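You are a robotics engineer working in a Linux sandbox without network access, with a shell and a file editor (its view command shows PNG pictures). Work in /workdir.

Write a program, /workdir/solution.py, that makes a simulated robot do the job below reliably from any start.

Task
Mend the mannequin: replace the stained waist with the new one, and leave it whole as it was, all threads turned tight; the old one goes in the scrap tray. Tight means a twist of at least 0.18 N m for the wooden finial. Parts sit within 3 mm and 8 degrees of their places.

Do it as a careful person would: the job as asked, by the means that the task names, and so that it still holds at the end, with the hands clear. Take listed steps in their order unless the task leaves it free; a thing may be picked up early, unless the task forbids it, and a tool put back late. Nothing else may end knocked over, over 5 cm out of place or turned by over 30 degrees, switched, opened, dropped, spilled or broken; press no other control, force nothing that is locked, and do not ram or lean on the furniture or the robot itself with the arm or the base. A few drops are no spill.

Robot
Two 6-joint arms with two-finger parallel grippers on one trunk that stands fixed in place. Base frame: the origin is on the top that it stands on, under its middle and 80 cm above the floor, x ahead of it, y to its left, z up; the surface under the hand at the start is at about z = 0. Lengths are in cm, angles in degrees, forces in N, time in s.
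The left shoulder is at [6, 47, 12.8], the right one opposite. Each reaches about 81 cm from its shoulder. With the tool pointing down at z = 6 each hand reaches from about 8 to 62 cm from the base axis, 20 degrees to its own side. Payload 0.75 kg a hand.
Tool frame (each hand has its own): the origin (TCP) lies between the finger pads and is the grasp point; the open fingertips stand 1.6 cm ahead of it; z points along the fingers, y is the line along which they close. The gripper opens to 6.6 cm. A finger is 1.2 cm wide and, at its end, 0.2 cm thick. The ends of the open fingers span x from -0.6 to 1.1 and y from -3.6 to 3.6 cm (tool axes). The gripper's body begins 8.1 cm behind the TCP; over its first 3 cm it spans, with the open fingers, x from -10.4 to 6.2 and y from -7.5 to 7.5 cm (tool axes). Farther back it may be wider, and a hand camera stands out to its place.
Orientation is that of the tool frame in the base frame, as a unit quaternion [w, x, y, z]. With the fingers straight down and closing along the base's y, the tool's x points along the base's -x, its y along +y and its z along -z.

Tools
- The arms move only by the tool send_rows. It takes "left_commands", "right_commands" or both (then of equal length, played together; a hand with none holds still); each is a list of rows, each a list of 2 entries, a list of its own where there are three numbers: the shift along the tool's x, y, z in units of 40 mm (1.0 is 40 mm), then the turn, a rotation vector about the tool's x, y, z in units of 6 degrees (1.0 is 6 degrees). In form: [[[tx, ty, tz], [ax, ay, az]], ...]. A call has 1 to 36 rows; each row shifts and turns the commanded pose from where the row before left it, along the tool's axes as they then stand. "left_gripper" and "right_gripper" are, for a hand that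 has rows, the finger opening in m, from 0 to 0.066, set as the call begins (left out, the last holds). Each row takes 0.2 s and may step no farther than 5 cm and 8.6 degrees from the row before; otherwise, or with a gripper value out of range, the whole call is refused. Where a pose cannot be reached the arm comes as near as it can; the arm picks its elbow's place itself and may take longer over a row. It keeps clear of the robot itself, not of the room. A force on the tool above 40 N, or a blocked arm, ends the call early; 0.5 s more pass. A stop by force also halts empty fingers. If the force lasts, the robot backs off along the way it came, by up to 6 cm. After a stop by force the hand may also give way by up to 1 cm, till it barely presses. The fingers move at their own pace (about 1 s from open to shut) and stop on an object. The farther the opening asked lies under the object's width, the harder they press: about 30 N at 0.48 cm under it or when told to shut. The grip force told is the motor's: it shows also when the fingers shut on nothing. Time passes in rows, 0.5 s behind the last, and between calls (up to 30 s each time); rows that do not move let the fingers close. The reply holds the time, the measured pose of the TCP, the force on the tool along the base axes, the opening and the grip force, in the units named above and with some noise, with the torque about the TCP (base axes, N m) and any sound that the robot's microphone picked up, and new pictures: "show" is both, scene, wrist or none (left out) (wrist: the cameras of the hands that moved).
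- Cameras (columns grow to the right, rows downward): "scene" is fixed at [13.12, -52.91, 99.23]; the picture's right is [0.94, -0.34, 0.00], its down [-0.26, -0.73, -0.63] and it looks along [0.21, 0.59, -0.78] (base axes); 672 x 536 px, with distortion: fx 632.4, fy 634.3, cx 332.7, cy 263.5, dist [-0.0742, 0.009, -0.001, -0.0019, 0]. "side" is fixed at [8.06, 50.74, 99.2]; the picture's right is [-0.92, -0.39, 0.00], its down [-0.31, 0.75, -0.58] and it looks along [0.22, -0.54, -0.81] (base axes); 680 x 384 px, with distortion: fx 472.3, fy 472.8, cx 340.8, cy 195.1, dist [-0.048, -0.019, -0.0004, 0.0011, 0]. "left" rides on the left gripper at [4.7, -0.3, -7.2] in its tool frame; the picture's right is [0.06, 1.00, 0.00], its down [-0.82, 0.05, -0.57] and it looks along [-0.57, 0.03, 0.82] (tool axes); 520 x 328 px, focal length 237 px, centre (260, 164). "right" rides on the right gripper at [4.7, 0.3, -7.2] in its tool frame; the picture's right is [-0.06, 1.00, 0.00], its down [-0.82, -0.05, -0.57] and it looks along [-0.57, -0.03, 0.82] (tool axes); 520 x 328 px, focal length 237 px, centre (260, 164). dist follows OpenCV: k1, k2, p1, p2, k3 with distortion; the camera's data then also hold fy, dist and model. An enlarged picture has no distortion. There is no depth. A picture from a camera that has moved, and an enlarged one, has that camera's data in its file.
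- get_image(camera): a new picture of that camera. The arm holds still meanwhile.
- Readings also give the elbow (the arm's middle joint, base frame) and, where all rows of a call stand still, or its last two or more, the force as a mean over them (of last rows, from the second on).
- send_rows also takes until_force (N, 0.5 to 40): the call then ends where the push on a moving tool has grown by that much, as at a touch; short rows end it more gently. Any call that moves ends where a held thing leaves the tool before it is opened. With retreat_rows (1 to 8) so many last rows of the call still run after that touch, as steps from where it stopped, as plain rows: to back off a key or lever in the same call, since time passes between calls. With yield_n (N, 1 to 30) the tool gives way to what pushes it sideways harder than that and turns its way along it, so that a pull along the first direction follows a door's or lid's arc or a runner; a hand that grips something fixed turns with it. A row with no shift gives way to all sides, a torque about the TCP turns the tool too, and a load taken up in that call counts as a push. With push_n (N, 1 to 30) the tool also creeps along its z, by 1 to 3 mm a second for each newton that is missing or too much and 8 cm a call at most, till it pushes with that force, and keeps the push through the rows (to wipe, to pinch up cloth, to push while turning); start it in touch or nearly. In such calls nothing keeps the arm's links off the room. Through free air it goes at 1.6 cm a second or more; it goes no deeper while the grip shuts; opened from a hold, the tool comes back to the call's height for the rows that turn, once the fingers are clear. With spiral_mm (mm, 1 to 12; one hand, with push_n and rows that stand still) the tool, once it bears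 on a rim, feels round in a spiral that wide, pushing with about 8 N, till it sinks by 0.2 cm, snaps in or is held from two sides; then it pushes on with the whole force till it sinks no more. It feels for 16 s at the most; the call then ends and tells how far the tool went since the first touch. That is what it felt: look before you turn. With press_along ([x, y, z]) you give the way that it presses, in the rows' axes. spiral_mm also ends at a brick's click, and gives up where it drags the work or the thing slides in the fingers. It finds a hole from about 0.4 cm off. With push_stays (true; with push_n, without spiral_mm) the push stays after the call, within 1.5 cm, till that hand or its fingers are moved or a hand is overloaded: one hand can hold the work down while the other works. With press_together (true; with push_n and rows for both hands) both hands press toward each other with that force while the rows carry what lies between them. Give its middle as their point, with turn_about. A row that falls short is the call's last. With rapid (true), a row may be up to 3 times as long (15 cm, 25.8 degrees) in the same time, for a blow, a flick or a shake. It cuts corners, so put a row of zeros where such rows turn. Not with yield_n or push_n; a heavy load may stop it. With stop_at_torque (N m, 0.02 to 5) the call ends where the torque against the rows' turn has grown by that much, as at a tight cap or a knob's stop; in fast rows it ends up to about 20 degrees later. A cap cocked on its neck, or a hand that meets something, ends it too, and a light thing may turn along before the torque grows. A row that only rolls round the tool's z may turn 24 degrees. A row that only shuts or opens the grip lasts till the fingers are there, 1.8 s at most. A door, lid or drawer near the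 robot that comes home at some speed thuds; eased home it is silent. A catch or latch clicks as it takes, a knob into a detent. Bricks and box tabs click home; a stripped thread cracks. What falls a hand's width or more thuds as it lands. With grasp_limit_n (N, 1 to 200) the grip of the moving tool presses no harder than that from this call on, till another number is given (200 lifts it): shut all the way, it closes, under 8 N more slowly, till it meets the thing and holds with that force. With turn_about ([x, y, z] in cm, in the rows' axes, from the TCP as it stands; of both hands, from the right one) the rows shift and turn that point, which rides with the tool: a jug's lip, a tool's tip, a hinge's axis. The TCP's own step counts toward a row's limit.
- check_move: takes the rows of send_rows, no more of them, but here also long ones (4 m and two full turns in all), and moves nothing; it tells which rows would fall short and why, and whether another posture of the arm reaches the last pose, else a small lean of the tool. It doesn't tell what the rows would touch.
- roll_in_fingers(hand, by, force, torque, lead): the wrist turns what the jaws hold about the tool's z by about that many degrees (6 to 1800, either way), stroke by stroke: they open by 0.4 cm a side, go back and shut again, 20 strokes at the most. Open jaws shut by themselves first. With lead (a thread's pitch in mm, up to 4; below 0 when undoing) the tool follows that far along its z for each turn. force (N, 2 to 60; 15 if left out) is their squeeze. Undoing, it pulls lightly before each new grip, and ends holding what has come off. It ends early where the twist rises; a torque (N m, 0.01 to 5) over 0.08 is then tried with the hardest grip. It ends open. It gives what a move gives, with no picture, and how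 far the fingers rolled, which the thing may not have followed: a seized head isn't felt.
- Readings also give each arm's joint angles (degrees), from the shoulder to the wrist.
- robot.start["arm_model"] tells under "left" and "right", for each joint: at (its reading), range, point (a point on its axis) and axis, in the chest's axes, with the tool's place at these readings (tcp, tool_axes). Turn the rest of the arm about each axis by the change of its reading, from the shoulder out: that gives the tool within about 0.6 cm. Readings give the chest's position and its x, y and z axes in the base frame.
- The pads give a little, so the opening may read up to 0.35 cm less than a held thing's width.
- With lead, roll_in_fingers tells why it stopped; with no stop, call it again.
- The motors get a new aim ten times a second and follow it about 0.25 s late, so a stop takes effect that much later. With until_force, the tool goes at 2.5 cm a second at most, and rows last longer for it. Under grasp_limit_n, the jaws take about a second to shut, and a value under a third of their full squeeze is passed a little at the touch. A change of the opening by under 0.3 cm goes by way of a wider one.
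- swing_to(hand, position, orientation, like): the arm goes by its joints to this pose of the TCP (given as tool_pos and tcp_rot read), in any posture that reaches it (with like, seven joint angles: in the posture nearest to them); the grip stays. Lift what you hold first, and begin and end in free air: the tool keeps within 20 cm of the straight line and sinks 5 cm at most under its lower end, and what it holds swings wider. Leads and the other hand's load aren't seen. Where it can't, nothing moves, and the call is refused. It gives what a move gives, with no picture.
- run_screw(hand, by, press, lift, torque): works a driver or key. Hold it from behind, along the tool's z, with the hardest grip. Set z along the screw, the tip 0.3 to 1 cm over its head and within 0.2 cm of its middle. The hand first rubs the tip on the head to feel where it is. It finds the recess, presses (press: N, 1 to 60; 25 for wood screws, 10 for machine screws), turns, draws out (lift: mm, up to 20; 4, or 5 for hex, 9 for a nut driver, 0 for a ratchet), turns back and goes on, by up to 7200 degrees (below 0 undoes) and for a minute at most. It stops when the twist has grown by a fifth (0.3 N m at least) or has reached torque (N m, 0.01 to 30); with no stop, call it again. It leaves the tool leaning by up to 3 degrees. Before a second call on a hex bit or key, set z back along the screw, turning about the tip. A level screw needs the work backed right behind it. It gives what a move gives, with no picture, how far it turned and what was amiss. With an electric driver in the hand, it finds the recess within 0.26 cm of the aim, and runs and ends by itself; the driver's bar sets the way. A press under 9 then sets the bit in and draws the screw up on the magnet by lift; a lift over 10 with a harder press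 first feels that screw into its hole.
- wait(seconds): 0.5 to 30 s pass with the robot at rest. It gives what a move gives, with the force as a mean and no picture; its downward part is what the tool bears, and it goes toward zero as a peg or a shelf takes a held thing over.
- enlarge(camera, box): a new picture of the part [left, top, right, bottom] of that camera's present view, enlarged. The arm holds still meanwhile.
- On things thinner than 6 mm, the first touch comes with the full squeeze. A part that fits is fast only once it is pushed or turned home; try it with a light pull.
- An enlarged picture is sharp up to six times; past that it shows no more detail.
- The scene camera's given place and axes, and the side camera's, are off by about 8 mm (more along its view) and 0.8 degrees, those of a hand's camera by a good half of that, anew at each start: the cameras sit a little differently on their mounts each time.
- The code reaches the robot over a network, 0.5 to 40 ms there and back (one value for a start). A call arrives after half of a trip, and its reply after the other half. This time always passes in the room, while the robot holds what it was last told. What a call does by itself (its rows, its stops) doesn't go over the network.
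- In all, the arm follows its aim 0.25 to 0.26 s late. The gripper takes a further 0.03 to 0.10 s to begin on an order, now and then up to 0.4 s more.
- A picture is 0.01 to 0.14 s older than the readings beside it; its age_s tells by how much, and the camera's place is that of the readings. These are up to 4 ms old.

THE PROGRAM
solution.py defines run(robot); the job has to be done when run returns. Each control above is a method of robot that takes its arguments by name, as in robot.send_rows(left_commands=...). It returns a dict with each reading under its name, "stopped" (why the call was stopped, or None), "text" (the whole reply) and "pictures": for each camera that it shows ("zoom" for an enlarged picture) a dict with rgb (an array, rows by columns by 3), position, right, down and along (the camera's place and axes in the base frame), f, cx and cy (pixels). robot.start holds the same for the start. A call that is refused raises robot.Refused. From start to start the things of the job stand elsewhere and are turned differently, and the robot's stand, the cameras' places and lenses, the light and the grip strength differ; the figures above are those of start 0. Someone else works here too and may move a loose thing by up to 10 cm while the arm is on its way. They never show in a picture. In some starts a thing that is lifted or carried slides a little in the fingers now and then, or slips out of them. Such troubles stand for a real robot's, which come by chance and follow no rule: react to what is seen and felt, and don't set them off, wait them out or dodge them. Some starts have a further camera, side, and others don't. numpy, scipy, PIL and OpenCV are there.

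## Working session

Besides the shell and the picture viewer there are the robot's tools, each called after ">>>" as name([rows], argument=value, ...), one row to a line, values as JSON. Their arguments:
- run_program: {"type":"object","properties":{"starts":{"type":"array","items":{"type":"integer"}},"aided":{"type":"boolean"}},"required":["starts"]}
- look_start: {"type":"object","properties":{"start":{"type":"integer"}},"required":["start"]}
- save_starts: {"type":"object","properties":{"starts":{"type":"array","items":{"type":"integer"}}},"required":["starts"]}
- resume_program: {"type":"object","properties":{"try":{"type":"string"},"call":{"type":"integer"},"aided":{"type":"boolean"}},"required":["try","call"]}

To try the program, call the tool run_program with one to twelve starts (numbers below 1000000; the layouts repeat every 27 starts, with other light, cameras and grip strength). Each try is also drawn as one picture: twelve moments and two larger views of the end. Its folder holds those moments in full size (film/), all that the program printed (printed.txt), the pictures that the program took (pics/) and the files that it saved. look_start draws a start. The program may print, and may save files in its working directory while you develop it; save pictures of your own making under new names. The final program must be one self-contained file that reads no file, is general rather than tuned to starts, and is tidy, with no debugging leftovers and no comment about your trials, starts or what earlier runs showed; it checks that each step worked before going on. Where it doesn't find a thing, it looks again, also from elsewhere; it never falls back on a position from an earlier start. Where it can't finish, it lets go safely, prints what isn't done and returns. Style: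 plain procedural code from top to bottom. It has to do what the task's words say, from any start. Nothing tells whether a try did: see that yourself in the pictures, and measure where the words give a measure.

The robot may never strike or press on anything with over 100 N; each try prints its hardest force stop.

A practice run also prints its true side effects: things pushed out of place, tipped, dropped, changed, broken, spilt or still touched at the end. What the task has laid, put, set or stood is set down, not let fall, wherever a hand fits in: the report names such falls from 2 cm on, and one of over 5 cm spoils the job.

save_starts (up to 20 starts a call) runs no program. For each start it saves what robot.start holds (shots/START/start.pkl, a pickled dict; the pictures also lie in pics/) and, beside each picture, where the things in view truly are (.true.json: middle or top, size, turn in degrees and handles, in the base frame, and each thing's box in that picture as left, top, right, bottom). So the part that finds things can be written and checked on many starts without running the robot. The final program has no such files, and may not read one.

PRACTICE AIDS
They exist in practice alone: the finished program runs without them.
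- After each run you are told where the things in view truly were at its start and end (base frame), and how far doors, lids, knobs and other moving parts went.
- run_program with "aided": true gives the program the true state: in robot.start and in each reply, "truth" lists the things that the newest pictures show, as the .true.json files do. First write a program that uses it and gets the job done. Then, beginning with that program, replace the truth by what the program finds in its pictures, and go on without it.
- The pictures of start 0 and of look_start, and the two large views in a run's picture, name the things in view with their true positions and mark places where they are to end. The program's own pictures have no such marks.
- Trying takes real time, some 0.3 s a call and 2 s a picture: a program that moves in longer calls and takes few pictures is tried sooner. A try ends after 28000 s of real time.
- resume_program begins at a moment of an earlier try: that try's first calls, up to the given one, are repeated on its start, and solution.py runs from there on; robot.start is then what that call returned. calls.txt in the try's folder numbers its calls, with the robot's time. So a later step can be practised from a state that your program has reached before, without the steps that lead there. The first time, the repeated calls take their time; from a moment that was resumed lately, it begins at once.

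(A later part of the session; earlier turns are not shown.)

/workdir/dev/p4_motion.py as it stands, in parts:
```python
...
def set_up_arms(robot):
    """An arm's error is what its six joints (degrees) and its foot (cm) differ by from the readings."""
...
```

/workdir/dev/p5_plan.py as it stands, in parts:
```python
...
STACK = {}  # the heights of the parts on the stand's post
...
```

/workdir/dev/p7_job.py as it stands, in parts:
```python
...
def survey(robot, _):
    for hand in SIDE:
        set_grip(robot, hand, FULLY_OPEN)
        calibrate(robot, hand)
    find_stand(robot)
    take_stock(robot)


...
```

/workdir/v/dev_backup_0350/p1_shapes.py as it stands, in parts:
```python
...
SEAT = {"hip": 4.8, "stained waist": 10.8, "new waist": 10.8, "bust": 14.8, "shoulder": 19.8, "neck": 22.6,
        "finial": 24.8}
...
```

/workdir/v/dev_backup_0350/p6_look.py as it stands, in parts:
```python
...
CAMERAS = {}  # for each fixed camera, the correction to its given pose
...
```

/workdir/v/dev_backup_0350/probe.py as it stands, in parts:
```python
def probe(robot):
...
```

>>> run_program(starts=[147,148,149,150,151,152,153,154,155,156,157,158])

```text
start 147: the program ran to its end; ended at 1302 s after 688 calls; force stops 0; side effects: none; picture: runs/027_start147/film.png
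truly, at the start (base frame, cm): mannequin stand middle [29.7, 0.3, 13.0], turned -90.0 degrees; hip section middle [29.7, 0.3, 7.8], turned -90.0 degrees; waist middle [21.9, -20.7, 2.0], turned -78.0 degrees; bust section middle [29.4, 0.3, 17.3], turned -90.0 degrees; shoulder section middle [29.7, 0.3, 21.2], turned -90.0 degrees; neck section middle [29.7, 0.3, 23.7], turned -90.0 degrees; wooden finial middle [29.7, 0.3, 26.5], turned -90.0 degrees; stained waist middle [29.7, 0.3, 12.8], turned -90.0 degrees; scrap tray top [36.0, 23.0, 0.4], turned -90.0 degrees; yellow tailor chalk middle [37.6, -51.2, 0.4], turned -70.0 degrees; green tape measure middle [25.6, -56.0, 0.2], its own corners [[21.7, -49.7, 0.0], [27.1, -46.8, 0.0], [25.3, -47.3, 0.0], [19.9, -50.3, 0.0]], 97% lying open; curved ruler middle [47.7, 47.6, 0.1], turned -97.0 degrees; pattern weight middle [38.0, -63.0, 2.0], turned -90.0 degrees; scrap tray middle [36.0, 23.0, 1.5], turned -90.0 degrees; pattern weight middle [40.0, -71.5, 2.0], turned -90.0 degrees; spare part board middle [37.2, -18.8, 0.7], turned -88.0 degrees
truly, at the end (base frame, cm): mannequin stand middle [29.7, 0.3, 13.0], turned -90.0 degrees; hip section middle [29.7, 0.3, 7.8], turned -90.0 degrees; waist middle [29.7, 0.4, 12.8], turned -91.0 degrees; bust section middle [29.5, 0.4, 17.3], turned -91.0 degrees; shoulder section middle [29.7, 0.4, 21.2], turned -91.0 degrees; neck section middle [29.7, 0.3, 23.7], turned -92.0 degrees; wooden finial middle [29.7, 0.3, 26.5], turned -48.0 degrees; stained waist middle [35.7, 23.1, 2.4], turned 1.0 degrees; scrap tray top [36.0, 23.0, 0.4], turned -90.0 degrees; curved ruler middle [47.7, 47.6, 0.1], turned -97.0 degrees; pattern weight middle [51.0, -70.0, 2.0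], turned -90.0 degrees; pattern weight middle [38.0, -63.0, 2.0], turned -90.0 degrees; yellow tailor chalk middle [37.6, -51.2, 0.4], turned -70.0 degrees; pattern weight middle [40.0, -71.5, 2.0], turned -90.0 degrees; green tape measure middle [25.6, -56.0, 0.2], its own corners [[21.7, -49.7, 0.0], [27.1, -46.8, 0.0], [25.3, -47.3, 0.0], [19.9, -50.3, 0.0]], 97% lying open; scrap tray middle [36.0, 23.0, 1.5], turned -90.0 degrees
The mannequin is mended.

start 148: the program ran to its end; ended at 1410 s after 733 calls; force stops 0; side effects: none; picture: runs/027_start148/film.png
truly, at the start (base frame, cm): mannequin stand middle [21.8, 9.5, 13.0], turned -92.0 degrees; hip section middle [21.8, 9.5, 7.8], turned -92.0 degrees; waist middle [45.3, -11.1, 2.0], turned 136.0 degrees; bust section middle [21.6, 9.5, 17.3], turned -92.0 degrees; shoulder section middle [21.8, 9.5, 21.2], turned -92.0 degrees; neck section middle [21.8, 9.5, 23.7], turned -92.0 degrees; wooden finial middle [21.8, 9.5, 26.5], turned -92.0 degrees; stained waist middle [21.8, 9.5, 12.8], turned -92.0 degrees; scrap tray top [36.0, 28.0, 0.4], turned -90.0 degrees; green tape measure middle [25.6, -51.0, 0.2], its own corners [[21.7, -44.7, 0.0], [27.1, -41.8, 0.0], [25.3, -42.3, 0.0], [19.9, -45.3, 0.0]], 97% lying open; yellow tailor chalk middle [37.6, -46.2, 0.4], turned -70.0 degrees; pattern weight middle [38.0, -58.0, 2.0], turned -90.0 degrees; pattern weight middle [40.0, -66.5, 2.0], turned -90.0 degrees; scrap tray middle [36.0, 28.0, 1.5], turned -90.0 degrees; pattern weight middle [51.0, -65.0, 2.0], turned -90.0 degrees
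truly, at the end (base frame, cm): mannequin stand middle [21.9, 9.5, 13.0], turned -91.0 degrees; hip section middle [21.9, 9.5, 7.8], turned -91.0 degrees; waist middle [21.9, 9.5, 12.8], turned -91.0 degrees; bust section middle [21.7, 9.5, 17.3], turned -91.0 degrees; shoulder section middle [21.9, 9.5, 21.2], turned -92.0 degrees; neck section middle [21.8, 9.6, 23.7], turned -92.0 degrees; wooden finial middle [21.9, 9.5, 26.5], turned -23.0 degrees; stained waist middle [36.3, 28.2, 2.4], turned 30.0 degrees; scrap tray top [36.1, 28.0, 0.4], turned -90.0 degrees; curved ruler middle [47.7, 52.6, 0.1], turned -97.0 degrees; pattern weight middle [51.0, -65.0, 2.0], turned -90.0 degrees; pattern weight middle [38.0, -58.0, 2.0], turned -90.0 degrees; pattern weight middle [40.0, -66.5, 2.0], turned -90.0 degrees; yellow tailor chalk middle [37.6, -46.2, 0.4], turned -70.0 degrees; green tape measure middle [25.6, -51.0, 0.2], its own corners [[21.7, -44.7, 0.0], [27.1, -41.8, 0.0], [25.3, -42.3, 0.0], [19.9, -45.3, 0.0]], 97% lying open; scrap tray middle [36.1, 28.0, 1.5], turned -90.0 degrees
The mannequin is mended.

start 149: the program ran to its end; ended at 1353 s after 714 calls; force stops 0; side effects: none; picture: runs/027_start149/film.png
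truly, at the start (base frame, cm): mannequin stand middle [32.0, -4.0, 13.0], turned -90.0 degrees; hip section middle [32.0, -4.0, 7.8], turned -90.0 degrees; waist middle [31.3, -15.0, 2.0], turned 0.0 degrees; bust section middle [31.8, -4.0, 17.3], turned -90.0 degrees; shoulder section middle [32.0, -4.0, 21.2], turned -90.0 degrees; neck section middle [32.0, -4.0, 23.7], turned -90.0 degrees; wooden finial middle [32.0, -4.0, 26.5], turned -90.0 degrees; stained waist middle [32.0, -4.0, 12.8], turned -90.0 degrees; scrap tray top [35.3, 17.9, 0.4], turned -91.0 degrees; yellow tailor chalk middle [37.6, -56.2, 0.4], turned -70.0 degrees; curved ruler middle [47.7, 42.6, 0.1], turned -97.0 degrees; green tape measure middle [25.6, -61.0, 0.2], its own corners [[21.7, -54.7, 0.0], [27.1, -51.8, 0.0], [25.3, -52.3, 0.0], [19.9, -55.3, 0.0]], 97% lying open; pattern weight middle [38.0, -68.0, 2.0], turned -90.0 degrees; spare part board middle [36.2, -24.8, 0.7], turned -92.0 degrees; scrap tray middle [35.3, 17.9, 1.5], turned -91.0 degrees; pattern weight middle [40.0, -76.5, 2.0], turned -90.0 degrees
truly, at the end (base frame, cm): mannequin stand middle [32.0, -4.0, 13.0], turned -90.0 degrees; hip section middle [32.0, -4.0, 7.8], turned -90.0 degrees; waist middle [32.0, -3.9, 12.8], turned -90.0 degrees; bust section middle [31.8, -4.0, 17.3], turned -91.0 degrees; shoulder section middle [32.0, -4.0, 21.2], turned -90.0 degrees; neck section middle [32.0, -4.0, 23.7], turned -90.0 degrees; wooden finial middle [32.0, -4.0, 26.5], turned -71.0 degrees; stained waist middle [35.6, 18.2, 2.4], turned 0.0 degrees; scrap tray top [35.3, 17.9, 0.4], turned -91.0 degrees; yellow tailor chalk middle [37.6, -56.2, 0.4], turned -70.0 degrees; curved ruler middle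 [47.7, 42.6, 0.1], turned -97.0 degrees; pattern weight middle [38.0, -68.0, 2.0], turned -90.0 degrees; pattern weight middle [51.0, -75.0, 2.0], turned -90.0 degrees; pattern weight middle [40.0, -76.5, 2.0], turned -90.0 degrees; green tape measure middle [25.6, -61.0, 0.2], its own corners [[21.7, -54.7, 0.0], [27.1, -51.8, 0.0], [25.3, -52.3, 0.0], [19.9, -55.3, 0.0]], 97% lying open; spare part board middle [36.2, -24.8, 0.7], turned -92.0 degrees
The mannequin is mended.

start 150: the program ran to its end; ended at 1304 s after 677 calls; force stops 0; side effects: none; picture: runs/027_start150/film.png
truly, at the start (base frame, cm): mannequin stand middle [22.3, -2.5, 13.0], turned -94.0 degrees; hip section middle [22.3, -2.5, 7.8], turned -94.0 degrees; waist middle [37.1, -7.7, 2.0], turned -66.0 degrees; bust section middle [22.1, -2.5, 17.3], turned -94.0 degrees; shoulder section middle [22.3, -2.5, 21.2], turned -94.0 degrees; neck section middle [22.3, -2.5, 23.7], turned -94.0 degrees; wooden finial middle [22.3, -2.5, 26.5], turned -94.0 degrees; stained waist middle [22.3, -2.5, 12.8], turned -94.0 degrees; scrap tray top [36.0, 18.0, 0.4], turned -90.0 degrees; yellow tailor chalk middle [37.6, -56.2, 0.4], turned -70.0 degrees; green tape measure middle [25.6, -61.0, 0.2], its own corners [[21.7, -54.7, 0.0], [27.1, -51.8, 0.0], [25.3, -52.3, 0.0], [19.9, -55.3, 0.0]], 97% lying open; curved ruler middle [47.7, 42.6, 0.1], turned -97.0 degrees; pattern weight middle [38.0, -68.0, 2.0], turned -90.0 degrees; spare part board middle [36.5, -24.8, 0.7], turned -87.0 degrees; scrap tray middle [36.0, 18.0, 1.5], turned -90.0 degrees; pattern weight middle [40.0, -76.5, 2.0], turned -90.0 degrees
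truly, at the end (base frame, cm): mannequin stand middle [22.4, -2.5, 13.0], turned -94.0 degrees; hip section middle [22.4, -2.5, 7.8], turned -93.0 degrees; waist middle [22.3, -2.5, 12.8], turned -94.0 degrees; bust section middle [22.1, -2.4, 17.3], turned -94.0 degrees; shoulder section middle [22.4, -2.5, 21.2], turned -94.0 degrees; neck section middle [22.4, -2.5, 23.7], turned -95.0 degrees; wooden finial middle [22.4, -2.5, 26.5], turned -134.0 degrees; stained waist middle [35.9, 18.2, 2.4], turned 1.0 degrees; scrap tray top [36.0, 18.0, 0.4], turned -90.0 degrees; yellow tailor chalk middle [37.6, -56.2, 0.4], turned -70.0 degrees; pattern weight middle [38.0, -68.0, 2.0], turned -90.0 degrees; curved ruler middle [47.7, 42.6, 0.1], turned -97.0 degrees; pattern weight middle [51.0, -75.0, 2.0], turned -90.0 degrees; pattern weight middle [40.0, -76.5, 2.0], turned -90.0 degrees; green tape measure middle [25.6, -61.0, 0.2], its own corners [[21.7, -54.7, 0.0], [27.1, -51.8, 0.0], [25.3, -52.3, 0.0], [19.9, -55.3, 0.0]], 97% lying open; spare part board middle [36.5, -24.8, 0.7], turned -87.0 degrees
The mannequin is mended.

start 151: the program ran to its end; ended at 1385 s after 717 calls; force stops 0; side effects: none; picture: runs/027_start151/film.png
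truly, at the start (base frame, cm): mannequin stand middle [29.3, -4.2, 13.0], turned -93.0 degrees; hip section middle [29.3, -4.2, 7.8], turned -93.0 degrees; waist middle [21.9, -19.3, 2.0], turned -68.0 degrees; bust section middle [29.0, -4.2, 17.3], turned -93.0 degrees; shoulder section middle [29.3, -4.2, 21.2], turned -93.0 degrees; neck section middle [29.3, -4.2, 23.7], turned -93.0 degrees; wooden finial middle [29.3, -4.2, 26.5], turned -93.0 degrees; stained waist middle [29.3, -4.2, 12.8], turned -93.0 degrees; scrap tray top [36.0, 18.0, 0.4], turned -90.0 degrees; yellow tailor chalk middle [37.6, -56.2, 0.4], turned -70.0 degrees; curved ruler middle [47.7, 42.6, 0.1], turned -97.0 degrees; green tape measure middle [25.6, -61.0, 0.2], its own corners [[21.7, -54.7, 0.0], [27.1, -51.8, 0.0], [25.3, -52.3, 0.0], [19.9, -55.3, 0.0]], 97% lying open; pattern weight middle [38.0, -68.0, 2.0], turned -90.0 degrees; spare part board middle [36.4, -24.8, 0.7], turned -91.0 degrees; scrap tray middle [36.0, 18.0, 1.5], turned -90.0 degrees; pattern weight middle [40.0, -76.5, 2.0], turned -90.0 degrees
truly, at the end (base frame, cm): mannequin stand middle [29.3, -4.2, 13.0], turned -93.0 degrees; hip section middle [29.3, -4.2, 7.8], turned -93.0 degrees; waist middle [29.3, -4.2, 12.8], turned -93.0 degrees; bust section middle [29.0, -4.2, 17.3], turned -93.0 degrees; shoulder section middle [29.3, -4.2, 21.2], turned -94.0 degrees; neck section middle [29.3, -4.2, 23.7], turned -94.0 degrees; wooden finial middle [29.3, -4.2, 26.5], turned 66.0 degrees; stained waist middle [36.3, 18.4, 2.4], turned 1.0 degrees; scrap tray top [36.0, 17.9, 0.4], turned -90.0 degrees; yellow tailor chalk middle [37.6, -56.2, 0.4], turned -70.0 degrees; pattern weight middle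 [38.0, -68.0, 2.0], turned -90.0 degrees; curved ruler middle [47.7, 42.6, 0.1], turned -97.0 degrees; pattern weight middle [51.0, -75.0, 2.0], turned -90.0 degrees; pattern weight middle [40.0, -76.5, 2.0], turned -90.0 degrees; green tape measure middle [25.6, -61.0, 0.2], its own corners [[21.7, -54.7, 0.0], [27.1, -51.8, 0.0], [25.3, -52.3, 0.0], [19.9, -55.3, 0.0]], 97% lying open; spare part board middle [36.4, -24.8, 0.7], turned -91.0 degrees
The mannequin is mended.

start 152: the program ran to its end; ended at 1311 s after 672 calls; force stops 0; side effects: none; picture: runs/027_start152/film.png
truly, at the start (base frame, cm): mannequin stand middle [32.0, -4.0, 13.0], turned -90.0 degrees; hip section middle [32.0, -4.0, 7.8], turned -90.0 degrees; waist middle [38.9, -22.5, 2.9], turned -67.0 degrees; bust section middle [31.8, -4.0, 17.3], turned -90.0 degrees; shoulder section middle [32.0, -4.0, 21.2], turned -90.0 degrees; neck section middle [32.0, -4.0, 23.7], turned -90.0 degrees; wooden finial middle [32.0, -4.0, 26.5], turned -90.0 degrees; stained waist middle [32.0, -4.0, 12.8], turned -90.0 degrees; scrap tray top [36.9, 17.9, 0.4], turned -89.0 degrees; yellow tailor chalk middle [37.6, -56.2, 0.4], turned -70.0 degrees; green tape measure middle [25.6, -61.0, 0.2], its own corners [[21.7, -54.7, 0.0], [27.1, -51.8, 0.0], [25.3, -52.3, 0.0], [19.9, -55.3, 0.0]], 97% lying open; curved ruler middle [47.7, 42.6, 0.1], turned -97.0 degrees; pattern weight middle [38.0, -68.0, 2.0], turned -90.0 degrees; spare part board middle [37.1, -24.4, 0.7], turned -89.0 degrees; scrap tray middle [36.9, 17.9, 1.5], turned -89.0 degrees; pattern weight middle [40.0, -76.5, 2.0], turned -90.0 degrees
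truly, at the end (base frame, cm): mannequin stand middle [32.1, -4.2, 13.0], turned -93.0 degrees; hip section middle [32.1, -4.2, 7.8], turned -93.0 degrees; waist middle [32.1, -4.2, 12.8], turned -93.0 degrees; bust section middle [31.9, -4.2, 17.3], turned -92.0 degrees; shoulder section middle [32.1, -4.3, 21.2], turned -93.0 degrees; neck section middle [32.1, -4.3, 23.7], turned -93.0 degrees; wooden finial middle [32.1, -4.2, 26.5], turned -164.0 degrees; stained waist middle [37.3, 18.1, 2.4], turned 1.0 degrees; scrap tray top [37.0, 17.7, 0.4], turned -89.0 degrees; yellow tailor chalk middle [37.6, -56.2, 0.4], turned -70.0 degrees; pattern weight middle [38.0, -68.0, 2.0], turned -90.0 degrees; curved ruler middle [47.7, 42.6, 0.1], turned -97.0 degrees; pattern weight middle [51.0, -75.0, 2.0], turned -90.0 degrees; pattern weight middle [40.0, -76.5, 2.0], turned -90.0 degrees; green tape measure middle [25.6, -61.0, 0.2], its own corners [[21.7, -54.7, 0.0], [27.1, -51.8, 0.0], [25.3, -52.3, 0.0], [19.9, -55.3, 0.0]], 97% lying open; spare part board middle [37.1, -24.4, 0.7], turned -89.0 degrees
The mannequin is mended.

start 153: the program ran to its end; ended at 1424 s after 737 calls; force stops 0; side effects: none; picture: runs/027_start153/film.png
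truly, at the start (base frame, cm): mannequin stand middle [21.2, 5.1, 13.0], turned -82.0 degrees; hip section middle [21.2, 5.1, 7.8], turned -82.0 degrees; waist middle [45.5, -7.0, 2.0], turned 38.0 degrees; bust section middle [20.9, 5.1, 17.3], turned -82.0 degrees; shoulder section middle [21.2, 5.1, 21.2], turned -82.0 degrees; neck section middle [21.2, 5.1, 23.7], turned -82.0 degrees; wooden finial middle [21.2, 5.1, 26.5], turned -82.0 degrees; stained waist middle [21.2, 5.1, 12.8], turned -82.0 degrees; scrap tray top [36.0, 23.0, 0.4], turned -90.0 degrees; yellow tailor chalk middle [37.6, -51.2, 0.4], turned -70.0 degrees; green tape measure middle [25.6, -56.0, 0.2], its own corners [[21.7, -49.7, 0.0], [27.1, -46.8, 0.0], [25.3, -47.3, 0.0], [19.9, -50.3, 0.0]], 97% lying open; curved ruler middle [47.7, 47.6, 0.1], turned -97.0 degrees; pattern weight middle [38.0, -63.0, 2.0], turned -90.0 degrees; scrap tray middle [36.0, 23.0, 1.5], turned -90.0 degrees; pattern weight middle [40.0, -71.5, 2.0], turned -90.0 degrees; spare part board middle [35.1, -21.0, 0.7], turned -88.0 degrees
truly, at the end (base frame, cm): mannequin stand middle [21.2, 5.1, 13.0], turned -82.0 degrees; hip section middle [21.2, 5.1, 7.8], turned -81.0 degrees; waist middle [21.2, 5.0, 12.8], turned -82.0 degrees; bust section middle [20.9, 5.0, 17.3], turned -83.0 degrees; shoulder section middle [21.1, 5.1, 21.2], turned -82.0 degrees; neck section middle [21.2, 5.1, 23.7], turned -83.0 degrees; wooden finial middle [21.2, 5.1, 26.5], turned -180.0 degrees; stained waist middle [36.1, 23.4, 2.4], turned -150.0 degrees; scrap tray top [36.0, 23.0, 0.4], turned -90.0 degrees; curved ruler middle [47.7, 47.6, 0.1], turned -97.0 degrees; pattern weight middle [38.0, -63.0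, 2.0], turned -90.0 degrees; pattern weight middle [51.0, -70.0, 2.0], turned -90.0 degrees; yellow tailor chalk middle [37.6, -51.2, 0.4], turned -70.0 degrees; pattern weight middle [40.0, -71.5, 2.0], turned -90.0 degrees; green tape measure middle [25.6, -56.0, 0.2], its own corners [[21.7, -49.7, 0.0], [27.1, -46.8, 0.0], [25.3, -47.3, 0.0], [19.9, -50.3, 0.0]], 97% lying open; scrap tray middle [36.0, 23.0, 1.5], turned -90.0 degrees
The mannequin is mended.

start 154: the program ran to its end; ended at 1339 s after 698 calls; force stops 0; side effects: none; picture: runs/027_start154/film.png
truly, at the start (base frame, cm): mannequin stand middle [21.3, -6.9, 13.0], turned -109.0 degrees; hip section middle [21.3, -6.9, 7.8], turned -109.0 degrees; waist middle [49.2, -7.5, 2.0], turned 119.0 degrees; bust section middle [21.0, -6.8, 17.3], turned -109.0 degrees; shoulder section middle [21.3, -6.9, 21.2], turned -109.0 degrees; neck section middle [21.3, -6.9, 23.7], turned -109.0 degrees; wooden finial middle [21.3, -6.9, 26.5], turned -109.0 degrees; stained waist middle [21.3, -6.9, 12.8], turned -109.0 degrees; scrap tray top [36.0, 18.0, 0.4], turned -90.0 degrees; yellow tailor chalk middle [37.6, -56.2, 0.4], turned -70.0 degrees; green tape measure middle [25.6, -61.0, 0.2], its own corners [[21.7, -54.7, 0.0], [27.1, -51.8, 0.0], [25.3, -52.3, 0.0], [19.9, -55.3, 0.0]], 97% lying open; curved ruler middle [47.7, 42.6, 0.1], turned -97.0 degrees; pattern weight middle [38.0, -68.0, 2.0], turned -90.0 degrees; spare part board middle [36.0, -25.0, 0.7], turned -90.0 degrees; scrap tray middle [36.0, 18.0, 1.5], turned -90.0 degrees; pattern weight middle [40.0, -76.5, 2.0], turned -90.0 degrees
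truly, at the end (base frame, cm): mannequin stand middle [21.3, -6.9, 13.0], turned -109.0 degrees; hip section middle [21.3, -6.9, 7.8], turned -110.0 degrees; waist middle [21.3, -6.9, 12.8], turned -113.0 degrees; bust section middle [21.1, -6.8, 17.3], turned -111.0 degrees; shoulder section middle [21.3, -6.8, 21.2], turned -109.0 degrees; neck section middle [21.3, -6.9, 23.7], turned -110.0 degrees; wooden finial middle [21.3, -6.9, 26.5], turned 50.0 degrees; stained waist middle [36.4, 18.5, 2.4], turned 1.0 degrees; scrap tray top [36.2, 17.9, 0.4], turned -90.0 degrees; yellow tailor chalk middle [37.6, -56.2, 0.4], turned -70.0 degrees; pattern weight middle [38.0, -68.0, 2.0], turned -90.0 degrees; curved ruler middle [47.7, 42.6, 0.1], turned -97.0 degrees; pattern weight middle [51.0, -75.0, 2.0], turned -90.0 degrees; pattern weight middle [40.0, -76.5, 2.0], turned -90.0 degrees; green tape measure middle [25.6, -61.0, 0.2], its own corners [[21.7, -54.7, 0.0], [27.1, -51.8, 0.0], [25.3, -52.3, 0.0], [19.9, -55.3, 0.0]], 97% lying open; spare part board middle [36.0, -25.0, 0.7], turned -90.0 degrees
The mannequin is mended.

start 155: the program ran to its end; ended at 1417 s after 755 calls; force stops 0; side effects: none; picture: runs/027_start155/film.png
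truly, at the start (base frame, cm): mannequin stand middle [32.0, -4.0, 13.0], turned -90.0 degrees; hip section middle [32.0, -4.0, 7.8], turned -90.0 degrees; waist middle [25.8, -17.3, 2.0], turned -113.0 degrees; bust section middle [31.8, -4.0, 17.3], turned -90.0 degrees; shoulder section middle [32.0, -4.0, 21.2], turned -90.0 degrees; neck section middle [32.0, -4.0, 23.7], turned -90.0 degrees; wooden finial middle [32.0, -4.0, 26.5], turned -90.0 degrees; stained waist middle [32.0, -4.0, 12.8], turned -90.0 degrees; scrap tray top [36.0, 18.0, 0.4], turned -90.0 degrees; yellow tailor chalk middle [37.6, -56.2, 0.4], turned -70.0 degrees; curved ruler middle [47.7, 42.6, 0.1], turned -97.0 degrees; green tape measure middle [25.6, -61.0, 0.2], its own corners [[21.7, -54.7, 0.0], [27.1, -51.8, 0.0], [25.3, -52.3, 0.0], [19.9, -55.3, 0.0]], 97% lying open; pattern weight middle [38.0, -68.0, 2.0], turned -90.0 degrees; spare part board middle [36.6, -24.6, 0.7], turned -88.0 degrees; scrap tray middle [36.0, 18.0, 1.5], turned -90.0 degrees; pattern weight middle [40.0, -76.5, 2.0], turned -90.0 degrees
truly, at the end (base frame, cm): mannequin stand middle [32.0, -4.1, 13.0], turned -91.0 degrees; hip section middle [32.0, -4.1, 7.8], turned -91.0 degrees; waist middle [32.1, -4.1, 12.8], turned -91.0 degrees; bust section middle [31.8, -4.1, 17.3], turned -90.0 degrees; shoulder section middle [32.1, -4.0, 21.2], turned -91.0 degrees; neck section middle [32.0, -4.1, 23.7], turned -91.0 degrees; wooden finial middle [32.0, -4.1, 26.5], turned 46.0 degrees; stained waist middle [36.5, 18.0, 2.4], turned 0.0 degrees; scrap tray top [36.0, 18.0, 0.4], turned -90.0 degrees; yellow tailor chalk middle [37.6, -56.2, 0.4], turned -70.0 degrees; pattern weight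 middle [38.0, -68.0, 2.0], turned -90.0 degrees; curved ruler middle [47.7, 42.6, 0.1], turned -97.0 degrees; pattern weight middle [51.0, -75.0, 2.0], turned -90.0 degrees; pattern weight middle [40.0, -76.5, 2.0], turned -90.0 degrees; green tape measure middle [25.6, -61.0, 0.2], its own corners [[21.7, -54.7, 0.0], [27.1, -51.8, 0.0], [25.3, -52.3, 0.0], [19.9, -55.3, 0.0]], 97% lying open; spare part board middle [36.6, -24.6, 0.7], turned -88.0 degrees
The mannequin is mended.

start 156: the program ran to its end; ended at 1355 s after 719 calls; force stops 0; side effects: none; picture: runs/027_start156/film.png
truly, at the start (base frame, cm): mannequin stand middle [32.0, -4.0, 13.0], turned -90.0 degrees; hip section middle [32.0, -4.0, 7.8], turned -90.0 degrees; waist middle [25.5, -21.0, 2.0], turned 56.0 degrees; bust section middle [31.8, -4.0, 17.3], turned -90.0 degrees; shoulder section middle [32.0, -4.0, 21.2], turned -90.0 degrees; neck section middle [32.0, -4.0, 23.7], turned -90.0 degrees; wooden finial middle [32.0, -4.0, 26.5], turned -90.0 degrees; stained waist middle [32.0, -4.0, 12.8], turned -90.0 degrees; scrap tray top [36.0, 18.0, 0.4], turned -90.0 degrees; yellow tailor chalk middle [37.6, -56.2, 0.4], turned -70.0 degrees; curved ruler middle [47.7, 42.6, 0.1], turned -97.0 degrees; green tape measure middle [25.6, -61.0, 0.2], its own corners [[21.7, -54.7, 0.0], [27.1, -51.8, 0.0], [25.3, -52.3, 0.0], [19.9, -55.3, 0.0]], 97% lying open; pattern weight middle [38.0, -68.0, 2.0], turned -90.0 degrees; spare part board middle [35.3, -25.3, 0.7], turned -99.0 degrees; scrap tray middle [36.0, 18.0, 1.5], turned -90.0 degrees; pattern weight middle [40.0, -76.5, 2.0], turned -90.0 degrees
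truly, at the end (base frame, cm): mannequin stand middle [32.0, -4.0, 13.0], turned -90.0 degrees; hip section middle [32.1, -3.9, 7.8], turned -90.0 degrees; waist middle [32.1, -4.0, 12.8], turned -90.0 degrees; bust section middle [31.8, -4.0, 17.3], turned -90.0 degrees; shoulder section middle [32.1, -4.0, 21.2], turned -90.0 degrees; neck section middle [32.1, -4.0, 23.7], turned -90.0 degrees; wooden finial middle [32.0, -4.0, 26.5], turned 77.0 degrees; stained waist middle [35.9, 18.5, 2.4], turned 31.0 degrees; scrap tray top [36.0, 18.0, 0.4], turned -90.0 degrees; yellow tailor chalk middle [37.6, -56.2, 0.4], turned -70.0 degrees; curved ruler middle [47.7, 42.6, 0.1], turned -97.0 degrees; pattern weight middle [38.0, -68.0, 2.0], turned -90.0 degrees; pattern weight middle [51.0, -75.0, 2.0], turned -90.0 degrees; pattern weight middle [40.0, -76.5, 2.0], turned -90.0 degrees; green tape measure middle [25.6, -61.0, 0.2], its own corners [[21.7, -54.7, 0.0], [27.1, -51.8, 0.0], [25.3, -52.3, 0.0], [19.9, -55.3, 0.0]], 97% lying open; spare part board middle [35.3, -25.3, 0.7], turned -99.0 degrees
The mannequin is mended.

start 157: the program ran to its end; ended at 1327 s after 670 calls; force stops 0; side effects: none; picture: runs/027_start157/film.png
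truly, at the start (base frame, cm): mannequin stand middle [24.4, -3.6, 13.0], turned -92.0 degrees; hip section middle [24.4, -3.6, 7.8], turned -92.0 degrees; waist middle [39.2, -5.3, 2.0], turned -90.0 degrees; bust section middle [24.1, -3.6, 17.3], turned -92.0 degrees; shoulder section middle [24.4, -3.6, 21.2], turned -92.0 degrees; neck section middle [24.4, -3.6, 23.7], turned -92.0 degrees; wooden finial middle [24.4, -3.6, 26.5], turned -92.0 degrees; stained waist middle [24.4, -3.6, 12.8], turned -92.0 degrees; scrap tray top [36.0, 18.0, 0.4], turned -90.0 degrees; yellow tailor chalk middle [37.6, -56.2, 0.4], turned -70.0 degrees; green tape measure middle [25.6, -61.0, 0.2], its own corners [[21.7, -54.7, 0.0], [27.1, -51.8, 0.0], [25.3, -52.3, 0.0], [19.9, -55.3, 0.0]], 97% lying open; curved ruler middle [47.7, 42.6, 0.1], turned -97.0 degrees; pattern weight middle [38.0, -68.0, 2.0], turned -90.0 degrees; spare part board middle [35.8, -24.4, 0.7], turned -81.0 degrees; scrap tray middle [36.0, 18.0, 1.5], turned -90.0 degrees; pattern weight middle [40.0, -76.5, 2.0], turned -90.0 degrees
truly, at the end (base frame, cm): mannequin stand middle [24.4, -3.6, 13.0], turned -92.0 degrees; hip section middle [24.4, -3.6, 7.8], turned -92.0 degrees; waist middle [24.4, -3.6, 12.8], turned -92.0 degrees; bust section middle [24.2, -3.6, 17.3], turned -91.0 degrees; shoulder section middle [24.4, -3.5, 21.2], turned -92.0 degrees; neck section middle [24.4, -3.6, 23.7], turned -92.0 degrees; wooden finial middle [24.4, -3.6, 26.5], turned -159.0 degrees; stained waist middle [36.6, 18.0, 2.4], turned 0.0 degrees; scrap tray top [36.0, 18.0, 0.4], turned -90.0 degrees; yellow tailor chalk middle [37.6, -56.2, 0.4], turned -70.0 degrees; pattern weight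 middle [38.0, -68.0, 2.0], turned -90.0 degrees; curved ruler middle [47.7, 42.6, 0.1], turned -97.0 degrees; pattern weight middle [51.0, -75.0, 2.0], turned -90.0 degrees; pattern weight middle [40.0, -76.5, 2.0], turned -90.0 degrees; green tape measure middle [25.6, -61.0, 0.2], its own corners [[21.7, -54.7, 0.0], [27.1, -51.8, 0.0], [25.3, -52.3, 0.0], [19.9, -55.3, 0.0]], 97% lying open; spare part board middle [35.8, -24.4, 0.7], turned -81.0 degrees
The mannequin is mended.

start 158: the program ran to its end; ended at 1313 s after 685 calls; force stops 0; side effects: none; picture: runs/027_start158/film.png
truly, at the start (base frame, cm): mannequin stand middle [32.0, 1.0, 13.0], turned -90.0 degrees; hip section middle [32.0, 1.0, 7.8], turned -90.0 degrees; waist middle [22.0, -17.0, 2.0], turned 168.0 degrees; bust section middle [31.8, 1.0, 17.3], turned -90.0 degrees; shoulder section middle [32.0, 1.0, 21.2], turned -90.0 degrees; neck section middle [32.0, 1.0, 23.7], turned -90.0 degrees; wooden finial middle [32.0, 1.0, 26.5], turned -90.0 degrees; stained waist middle [32.0, 1.0, 12.8], turned -90.0 degrees; scrap tray top [36.0, 23.0, 0.4], turned -90.0 degrees; yellow tailor chalk middle [37.6, -51.2, 0.4], turned -70.0 degrees; green tape measure middle [25.6, -56.0, 0.2], its own corners [[21.7, -49.7, 0.0], [27.1, -46.8, 0.0], [25.3, -47.3, 0.0], [19.9, -50.3, 0.0]], 97% lying open; curved ruler middle [47.7, 47.6, 0.1], turned -97.0 degrees; pattern weight middle [38.0, -63.0, 2.0], turned -90.0 degrees; scrap tray middle [36.0, 23.0, 1.5], turned -90.0 degrees; pattern weight middle [40.0, -71.5, 2.0], turned -90.0 degrees; spare part board middle [37.2, -19.1, 0.7], turned -89.0 degrees
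truly, at the end (base frame, cm): mannequin stand middle [32.0, 1.0, 13.0], turned -90.0 degrees; hip section middle [32.0, 1.0, 7.8], turned -90.0 degrees; waist middle [32.0, 1.0, 12.8], turned -90.0 degrees; bust section middle [31.8, 1.0, 17.3], turned -91.0 degrees; shoulder section middle [32.0, 1.0, 21.2], turned -91.0 degrees; neck section middle [32.0, 1.0, 23.7], turned -91.0 degrees; wooden finial middle [32.0, 1.0, 26.5], turned -86.0 degrees; stained waist middle [36.5, 23.3, 2.4], turned 0.0 degrees; scrap tray top [36.0, 23.0, 0.4], turned -90.0 degrees; curved ruler middle [47.7, 47.6, 0.1], turned -97.0 degrees; pattern weight middle [38.0, -63.0, 2.0], turned -90.0 degrees; yellow tailor chalk middle [37.6, -51.2, 0.4], turned -70.0 degrees; pattern weight middle [51.0, -70.0, 2.0], turned -90.0 degrees; pattern weight middle [40.0, -71.5, 2.0], turned -90.0 degrees; green tape measure middle [25.6, -56.0, 0.2], its own corners [[21.7, -49.7, 0.0], [27.1, -46.8, 0.0], [25.3, -47.3, 0.0], [19.9, -50.3, 0.0]], 97% lying open; scrap tray middle [36.0, 23.0, 1.5], turned -90.0 degrees
The mannequin is mended.
```

View /workdir/runs/027_start152/film.png

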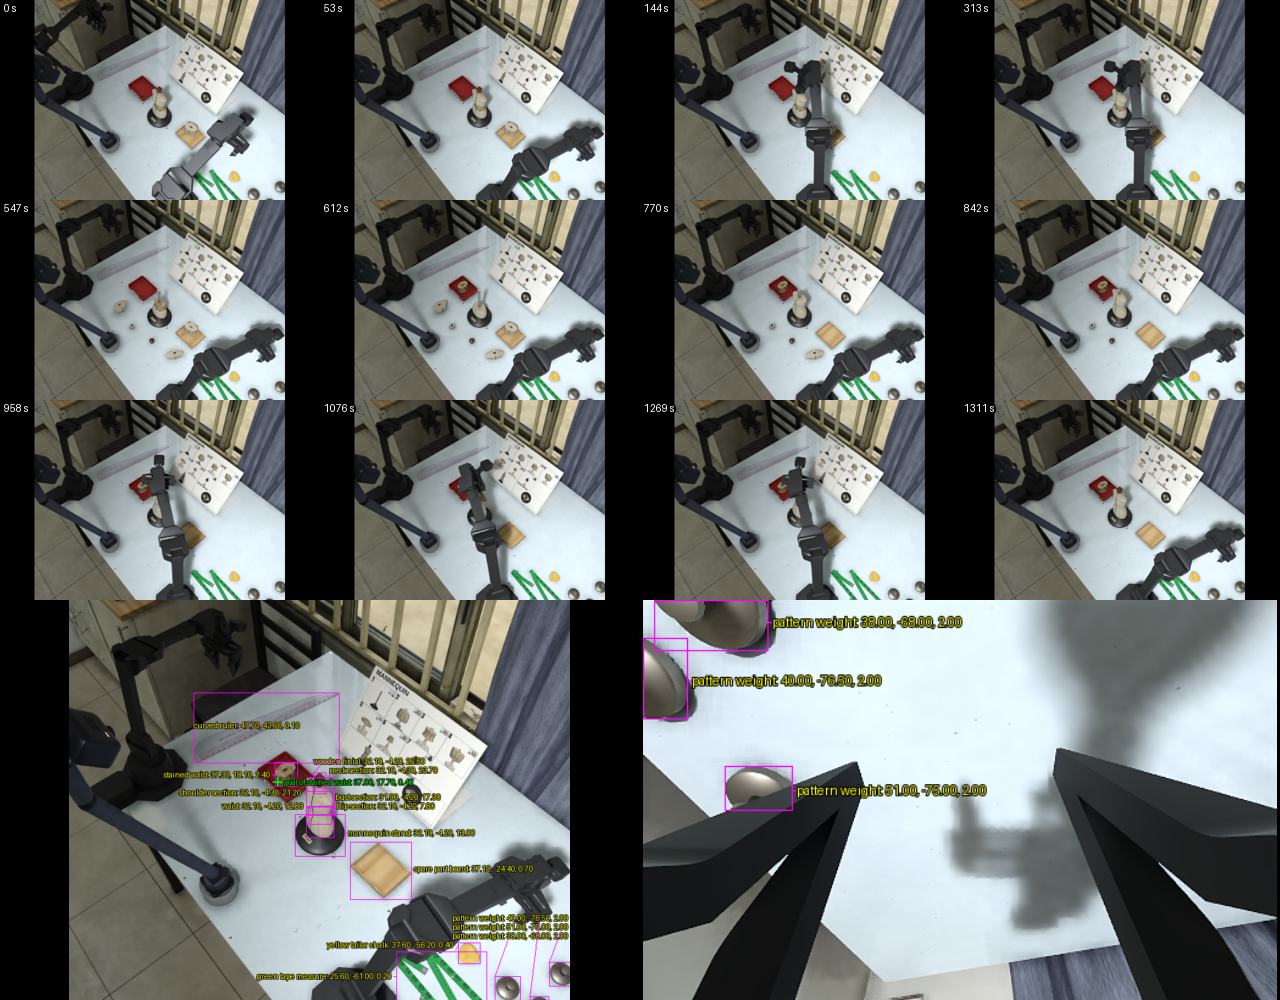

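```bash
cd /workdir; cp solution.py v/final_027.py; cat dev/probe.py; grep -l "PROBE\|probe" runs/*/log.txt runs/*/printed.txt | head; tail -5 runs/027_start152/calls.txt; ls runs/027_start152 runs/027_start152/pics | head -30; grep -h "sweep\|stroke\|measure_height" runs/026_start122/log.txt | tail -22 | cut -c1-210
```

```text
def probe(robot):
    say('FINAL',tell('stand','hip','new waist','bust','shoulder','neck','finial','stained waist','tray'))
    hand,middle,half=reach_for_finial(robot); A=ARMS[hand]; base=[]
    for hard in (0,1):
        b=middle+16
        if hard: take_hold(robot,hand,b,HARD_GRIP)
        else: set_grip(robot,hand,TURNING_OPEN); _sweep(robot,hand,middle,b)
        rise=tool_of(hand)[2,3]-finial_grip(b)[2,3]-.1; o=[]
        for k in range(16):
            if _sweep(robot,hand,b-2*k,b-2*k-2,7,rise,learn=False): break
            if not hard: base.append(A['torque'][2]); continue
            Tz=A['torque'][2]-base[k]; robot.get_image(camera=hand); y=TRUTH['finial']['yaw']-TRUTH['stand']['yaw']
            if k==0: y0=y; s0=TRUTH['stand']['yaw']
            o.append('%.2f/%d/%d'%(Tz,wrap(y0-y),wrap(b-heading(tool_of(hand)[:3,2]))))
            if Tz>.42 or wrap(y0-y)>12 or abs(TRUTH['stand']['yaw']-s0)>1: break
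    say('PROBE base',np.array(base),'\nPROBE',*o)
    draw_back(robot,hand); rest(robot,hand)
_run0=_run
def _run(robot):
    _run0(robot)
    if STACK.get('finial',99)<25.1 and 'new waist' in STACK: robot.get_image(camera='scene'); probe(robot)
runs/019_start113/log.txt
runs/019_start115/log.txt
runs/019_start119/log.txt
runs/019_start121/log.txt
runs/019_start122/log.txt
runs/019_start123/log.txt
runs/019_start124/log.txt
runs/019_start126/log.txt
runs/019_start127/log.txt
runs/019_start128/log.txt
668 1310.5 s send_rows
669 1310.5 s get_image
670 1310.7 s get_image
671 1310.7 s get_image
672 1310.9 s enlarge
runs/027_start152:
calls.txt
film
film.png
pics
printed.txt
solution.py

runs/027_start152/pics:
000_left.json
000_left.png
000_right.json
000_right.png
000_scene.json
000_scene.png
000_side.json
000_side.png
003_left.json
003_left.png
007_right.json
007_right.png
011_scene.json
011_scene.png
012_zoom.json
012_zoom.png
013_scene.json
013_scene.png
014_zoom.json
014_zoom.png
015_side.json
[659 t1244]    #132 measure_height right finial 0.85 [ 0.02 -0.   -0.08] [-0.1 -0.  -0. ] 0.2s finial [32.0, -4.0, 26.6] y63.0 t0
[659 t1244] measure_height right finial -> (np.float64(0.1), 'finial [32.0, -4.0, 26.6] y63.0 t0 | stand [32.0, -4.0, 13.0] y-90.0 t0')
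[662 t1259]       sweep -129 t6 -0.05 Tz 0.16 F [ -4.1 -13.   -4.4] g 2.81 rise -0.25 [ 0.07 -0.03  0.01]
[663 t1260] stroke right -> (False, 10, -130)
[666 t1277]       sweep -129 t6 -0.01 Tz 0.08 F [ -5.4 -14.6  -5.1] g 2.77 rise -0.25 [ 0.01  0.01 -0.05]
[667 t1278] stroke right -> (False, 10, -130)
[668 t1278]    #134 measure_height right finial 0.84 [ 0.    0.   -0.07] [-0.1  0.1 -0. ] 0.2s finial [32.0, -4.0, 26.5] y172.0 t0
[668 t1278] measure_height right finial -> (np.float64(0.03), 'finial [32.0, -4.0, 26.5] y172.0 t0 | stand [32.0, -4.0, 13.0] y-90.0 t0')
[671 t1295]       sweep -130 t6 -0.03 Tz 0.09 F [ -4.6 -13.    0.1] g 2.75 rise -0.24 [ 0.04  0.01 -0.16]
[672 t1296] stroke right -> (False, 10, -130)
[675 t1305]       sweep -29 t6 0.05 Tz -0.09 F [-2.6 -2.1  0.2] g 2.73 rise -0.27 [-0.12  0.13 -0.28]
[676 t1306] stroke right -> (True, 10, -130)
[677 t1306]    #136 measure_height right finial 0.85 [-0.02 -0.01  0.03] [-0.  -0.2 -0. ] 0.2s finial [32.0, -4.0, 26.5] y61.0 t0
[677 t1306] measure_height right finial -> (np.float64(0.06), 'finial [32.0, -4.0, 26.5] y61.0 t0 | stand [32.0, -4.0, 13.0] y-90.0 t0')
[681 t1317]       sweep -34 t6 0.12 Tz -0.27 F [-1.4 -1.9 -0.3] g 2.71 rise 0.04 [-0.07 -0.04  0.29]
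[682 t1318] stroke right -> (True, 200, -40)
[683 t1318]    #138 measure_height right finial 0.84 [-0.02  0.03 -0.02] [-0.3 -0.2  0. ] 0.2s finial [32.0, -4.0, 26.5] y43.0 t0
[683 t1318] measure_height right finial -> (np.float64(0.04), 'finial [32.0, -4.0, 26.5] y43.0 t0 | stand [32.0, -4.0, 13.0] y-90.0 t0')
[687 t1326]       sweep -8 t6 0.04 Tz -0.1 F [-2.3 -2.1 -1.7] g 2.71 rise -0.13 [-0.06  0.07  0.1 ]
[688 t1327] stroke right -> (True, 200, -40)
[689 t1327]    #140 measure_height right finial 0.83 [-0.05  0.04 -0.06] [-0.1 -0.3 -0. ] 0.2s finial [32.0, -4.0, 26.5] y37.0 t0
[689 t1327] measure_height right finial -> (np.float64(-0.02), 'finial [32.0, -4.0, 26.5] y37.0 t0 | stand [32.0, -4.0, 13.0] y-90.0 t0')
```

```bash
cd /workdir; grep -h -A1 "PROBE base" runs/019_start1{13,22,26}/log.txt | cut -c1-260; cat > dev/probe2.py <<'EOF'

def _run(robot):
    pics={}
    for c in ('scene','side','left','right'):
        try: r=robot.get_image(camera=c); pics[c]=r['pictures'][c]
        except robot.Refused: pass
    robot.start={**r,'pictures':pics}
    STACK.update({n:h for n,h in SEAT.items() if n!='stained waist'})
    CAMERAS.update({c:np.eye(4) for c in('scene','side') if c in pics})
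    set_up_arms(robot); survey(robot,None); probe(robot)
    print(open('log.txt').read().split('PROBE')[-1].split('\n')[0])
EOF
./build.sh x.py probe.py probe2.py; for s in 149 152 155 157; do tail -1 runs/027_start$s/calls.txt; done
```

```text
[774 t1405] PROBE base [ 0.02  0.01  0.02  0.01  0.03 -0.01  0.02  0.04  0.    0.    0.05 -0.03  0.04  0.01  0.02  0.03] 
PROBE 0.18/0/1 0.11/0/4 0.13/0/5 0.08/0/8 0.06/0/9 0.22/0/11 0.18/1/14 0.29/1/15 0.34/3/17 0.42/4/19 0.35/6/22 0.44/8/23
--
[784 t1480] PROBE base [ 0.06 -0.03  0.01  0.01  0.01  0.02  0.04  0.04  0.08  0.08  0.09  0.03  0.08  0.08  0.08  0.  ] 
PROBE 0.16/0/2 0.43/1/4
--
[734 t1364] PROBE base [ 0.05  0.02  0.07  0.03  0.    0.03  0.    0.06  0.01  0.02  0.03  0.01 -0.01  0.01  0.02 -0.04] 
PROBE 0.23/0/0 0.42/0/3 0.28/1/5 0.35/3/7 0.42/4/9 0.35/6/11 0.50/7/14
714 1352.7 s enlarge
672 1310.9 s enlarge
755 1416.9 s enlarge
670 1326.8 s enlarge
```

>>> resume_program(try="027_start152", call=672, aided=true)

```text
start 152: the program ran to its end; ended at 1311 s after 4 calls; force stops 0; side effects: none; picture: runs/028_start152/film.png
truly, at the start (base frame, cm): mannequin stand middle [32.0, -4.0, 13.0], turned -90.0 degrees; hip section middle [32.0, -4.0, 7.8], turned -90.0 degrees; waist middle [38.9, -22.5, 2.9], turned -67.0 degrees; bust section middle [31.8, -4.0, 17.3], turned -90.0 degrees; shoulder section middle [32.0, -4.0, 21.2], turned -90.0 degrees; neck section middle [32.0, -4.0, 23.7], turned -90.0 degrees; wooden finial middle [32.0, -4.0, 26.5], turned -90.0 degrees; stained waist middle [32.0, -4.0, 12.8], turned -90.0 degrees; scrap tray top [36.9, 17.9, 0.4], turned -89.0 degrees; yellow tailor chalk middle [37.6, -56.2, 0.4], turned -70.0 degrees; green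 tape measure middle [25.6, -61.0, 0.2], its own corners [[21.7, -54.7, 0.0], [27.1, -51.8, 0.0], [25.3, -52.3, 0.0], [19.9, -55.3, 0.0]], 97% lying open; curved ruler middle [47.7, 42.6, 0.1], turned -97.0 degrees; pattern weight middle [38.0, -68.0, 2.0], turned -90.0 degrees; spare part board middle [37.1, -24.4, 0.7], turned -89.0 degrees; scrap tray middle [36.9, 17.9, 1.5], turned -89.0 degrees; pattern weight middle [40.0, -76.5, 2.0], turned -90.0 degrees
truly, at the end (base frame, cm): mannequin stand middle [32.1, -4.2, 13.0], turned -93.0 degrees; hip section middle [32.1, -4.2, 7.8], turned -93.0 degrees; waist middle [32.1, -4.2, 12.8], turned -93.0 degrees; bust section middle [31.9, -4.2, 17.3], turned -92.0 degrees; shoulder section middle [32.1, -4.3, 21.2], turned -93.0 degrees; neck section middle [32.1, -4.3, 23.7], turned -93.0 degrees; wooden finial middle [32.1, -4.2, 26.5], turned -164.0 degrees; stained waist middle [37.3, 18.1, 2.4], turned 1.0 degrees; scrap tray top [37.0, 17.7, 0.4], turned -89.0 degrees; yellow tailor chalk middle [37.6, -56.2, 0.4], turned -70.0 degrees; pattern weight middle [38.0, -68.0, 2.0], turned -90.0 degrees; curved ruler middle [47.7, 42.6, 0.1], turned -97.0 degrees; pattern weight middle [51.0, -75.0, 2.0], turned -90.0 degrees; pattern weight middle [40.0, -76.5, 2.0], turned -90.0 degrees; green tape measure middle [25.6, -61.0, 0.2], its own corners [[21.7, -54.7, 0.0], [27.1, -51.8, 0.0], [25.3, -52.3, 0.0], [19.9, -55.3, 0.0]], 97% lying open; spare part board middle [37.1, -24.4, 0.7], turned -89.0 degrees
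 run
    try: _run(Spy(robot))
         ~~~~^^^^^^^^^^^^
  File "solution.py", line 1926, in _run
    set_up_arms(robot); survey(robot,None); probe(robot)
    ~~~~~~~~~~~^^^^^^^
  File "solution.py", line 656, in set_up_arms
    arm["aim"] = arm["read"]
                 ~~~^^^^^^^^
KeyError: 'read'

0 | setbacks:
```

```bash
cd /workdir; sed -i "s/robot.start={\*\*r,'pictures':pics}/robot.start={**robot.wait(seconds=0.5),'pictures':pics}/" dev/probe2.py; sed -i 's/if Tz>.42 or/if Tz>.5 or/' dev/probe.py; ./build.sh x.py probe.py probe2.py
```

```text
(no output)
```

>>> resume_program(try="027_start152", call=672, aided=true)

```text
start 152: the program ran to its end; ended at 1441 s after 96 calls; force stops 0; side effects: none; picture: runs/029_start152/film.png
truly, at the start (base frame, cm): mannequin stand middle [32.0, -4.0, 13.0], turned -90.0 degrees; hip section middle [32.0, -4.0, 7.8], turned -90.0 degrees; waist middle [38.9, -22.5, 2.9], turned -67.0 degrees; bust section middle [31.8, -4.0, 17.3], turned -90.0 degrees; shoulder section middle [32.0, -4.0, 21.2], turned -90.0 degrees; neck section middle [32.0, -4.0, 23.7], turned -90.0 degrees; wooden finial middle [32.0, -4.0, 26.5], turned -90.0 degrees; stained waist middle [32.0, -4.0, 12.8], turned -90.0 degrees; scrap tray top [36.9, 17.9, 0.4], turned -89.0 degrees; yellow tailor chalk middle [37.6, -56.2, 0.4], turned -70.0 degrees; green tape measure middle [25.6, -61.0, 0.2], its own corners [[21.7, -54.7, 0.0], [27.1, -51.8, 0.0], [25.3, -52.3, 0.0], [19.9, -55.3, 0.0]], 97% lying open; curved ruler middle [47.7, 42.6, 0.1], turned -97.0 degrees; pattern weight middle [38.0, -68.0, 2.0], turned -90.0 degrees; spare part board middle [37.1, -24.4, 0.7], turned -89.0 degrees; scrap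 tray middle [36.9, 17.9, 1.5], turned -89.0 degrees; pattern weight middle [40.0, -76.5, 2.0], turned -90.0 degrees
truly, at the end (base frame, cm): mannequin stand middle [32.1, -4.3, 13.0], turned -93.0 degrees; hip section middle [32.1, -4.3, 7.8], turned -94.0 degrees; waist middle [32.1, -4.3, 12.8], turned -93.0 degrees; bust section middle [31.9, -4.3, 17.3], turned -93.0 degrees; shoulder section middle [32.1, -4.3, 21.2], turned -93.0 degrees; neck section middle [32.1, -4.3, 23.7], turned -94.0 degrees; wooden finial middle [32.1, -4.3, 26.5], turned -166.0 degrees; stained waist middle [37.3, 18.1, 2.4], turned 1.0 degrees; scrap tray top [37.0, 17.7, 0.4], turned -89.0 degrees; yellow tailor chalk middle [37.6, -56.2, 0.4], turned -70.0 degrees; pattern weight middle [38.0, -68.0, 2.0], turned -90.0 degrees; curved ruler middle [47.7, 42.6, 0.1], turned -97.0 degrees; pattern weight middle [51.0, -75.0, 2.0], turned -90.0 degrees; pattern weight middle [40.0, -76.5, 2.0], turned -90.0 degrees; green tape measure middle [25.6, -61.0, 0.2], its own corners [[21.7, -54.7, 0.0], [27.1, -51.8, 0.0], [25.3, -52.3, 0.0], [19.9, -55.3, 0.0]], 97% lying open; spare part board middle [37.1, -24.4, 0.7], turned -89.0 degrees
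 0.23/0/2 0.22/0/4 0.20/0/6 0.10/0/8 0.15/0/9 0.15/0/12 0.00/0/14 0.10/0/16 0.19/0/18 0.27/0/19 0.37/0/21 0.46/0/24 0.46/1/26 0.52/1/28
0 | setbacks:
```

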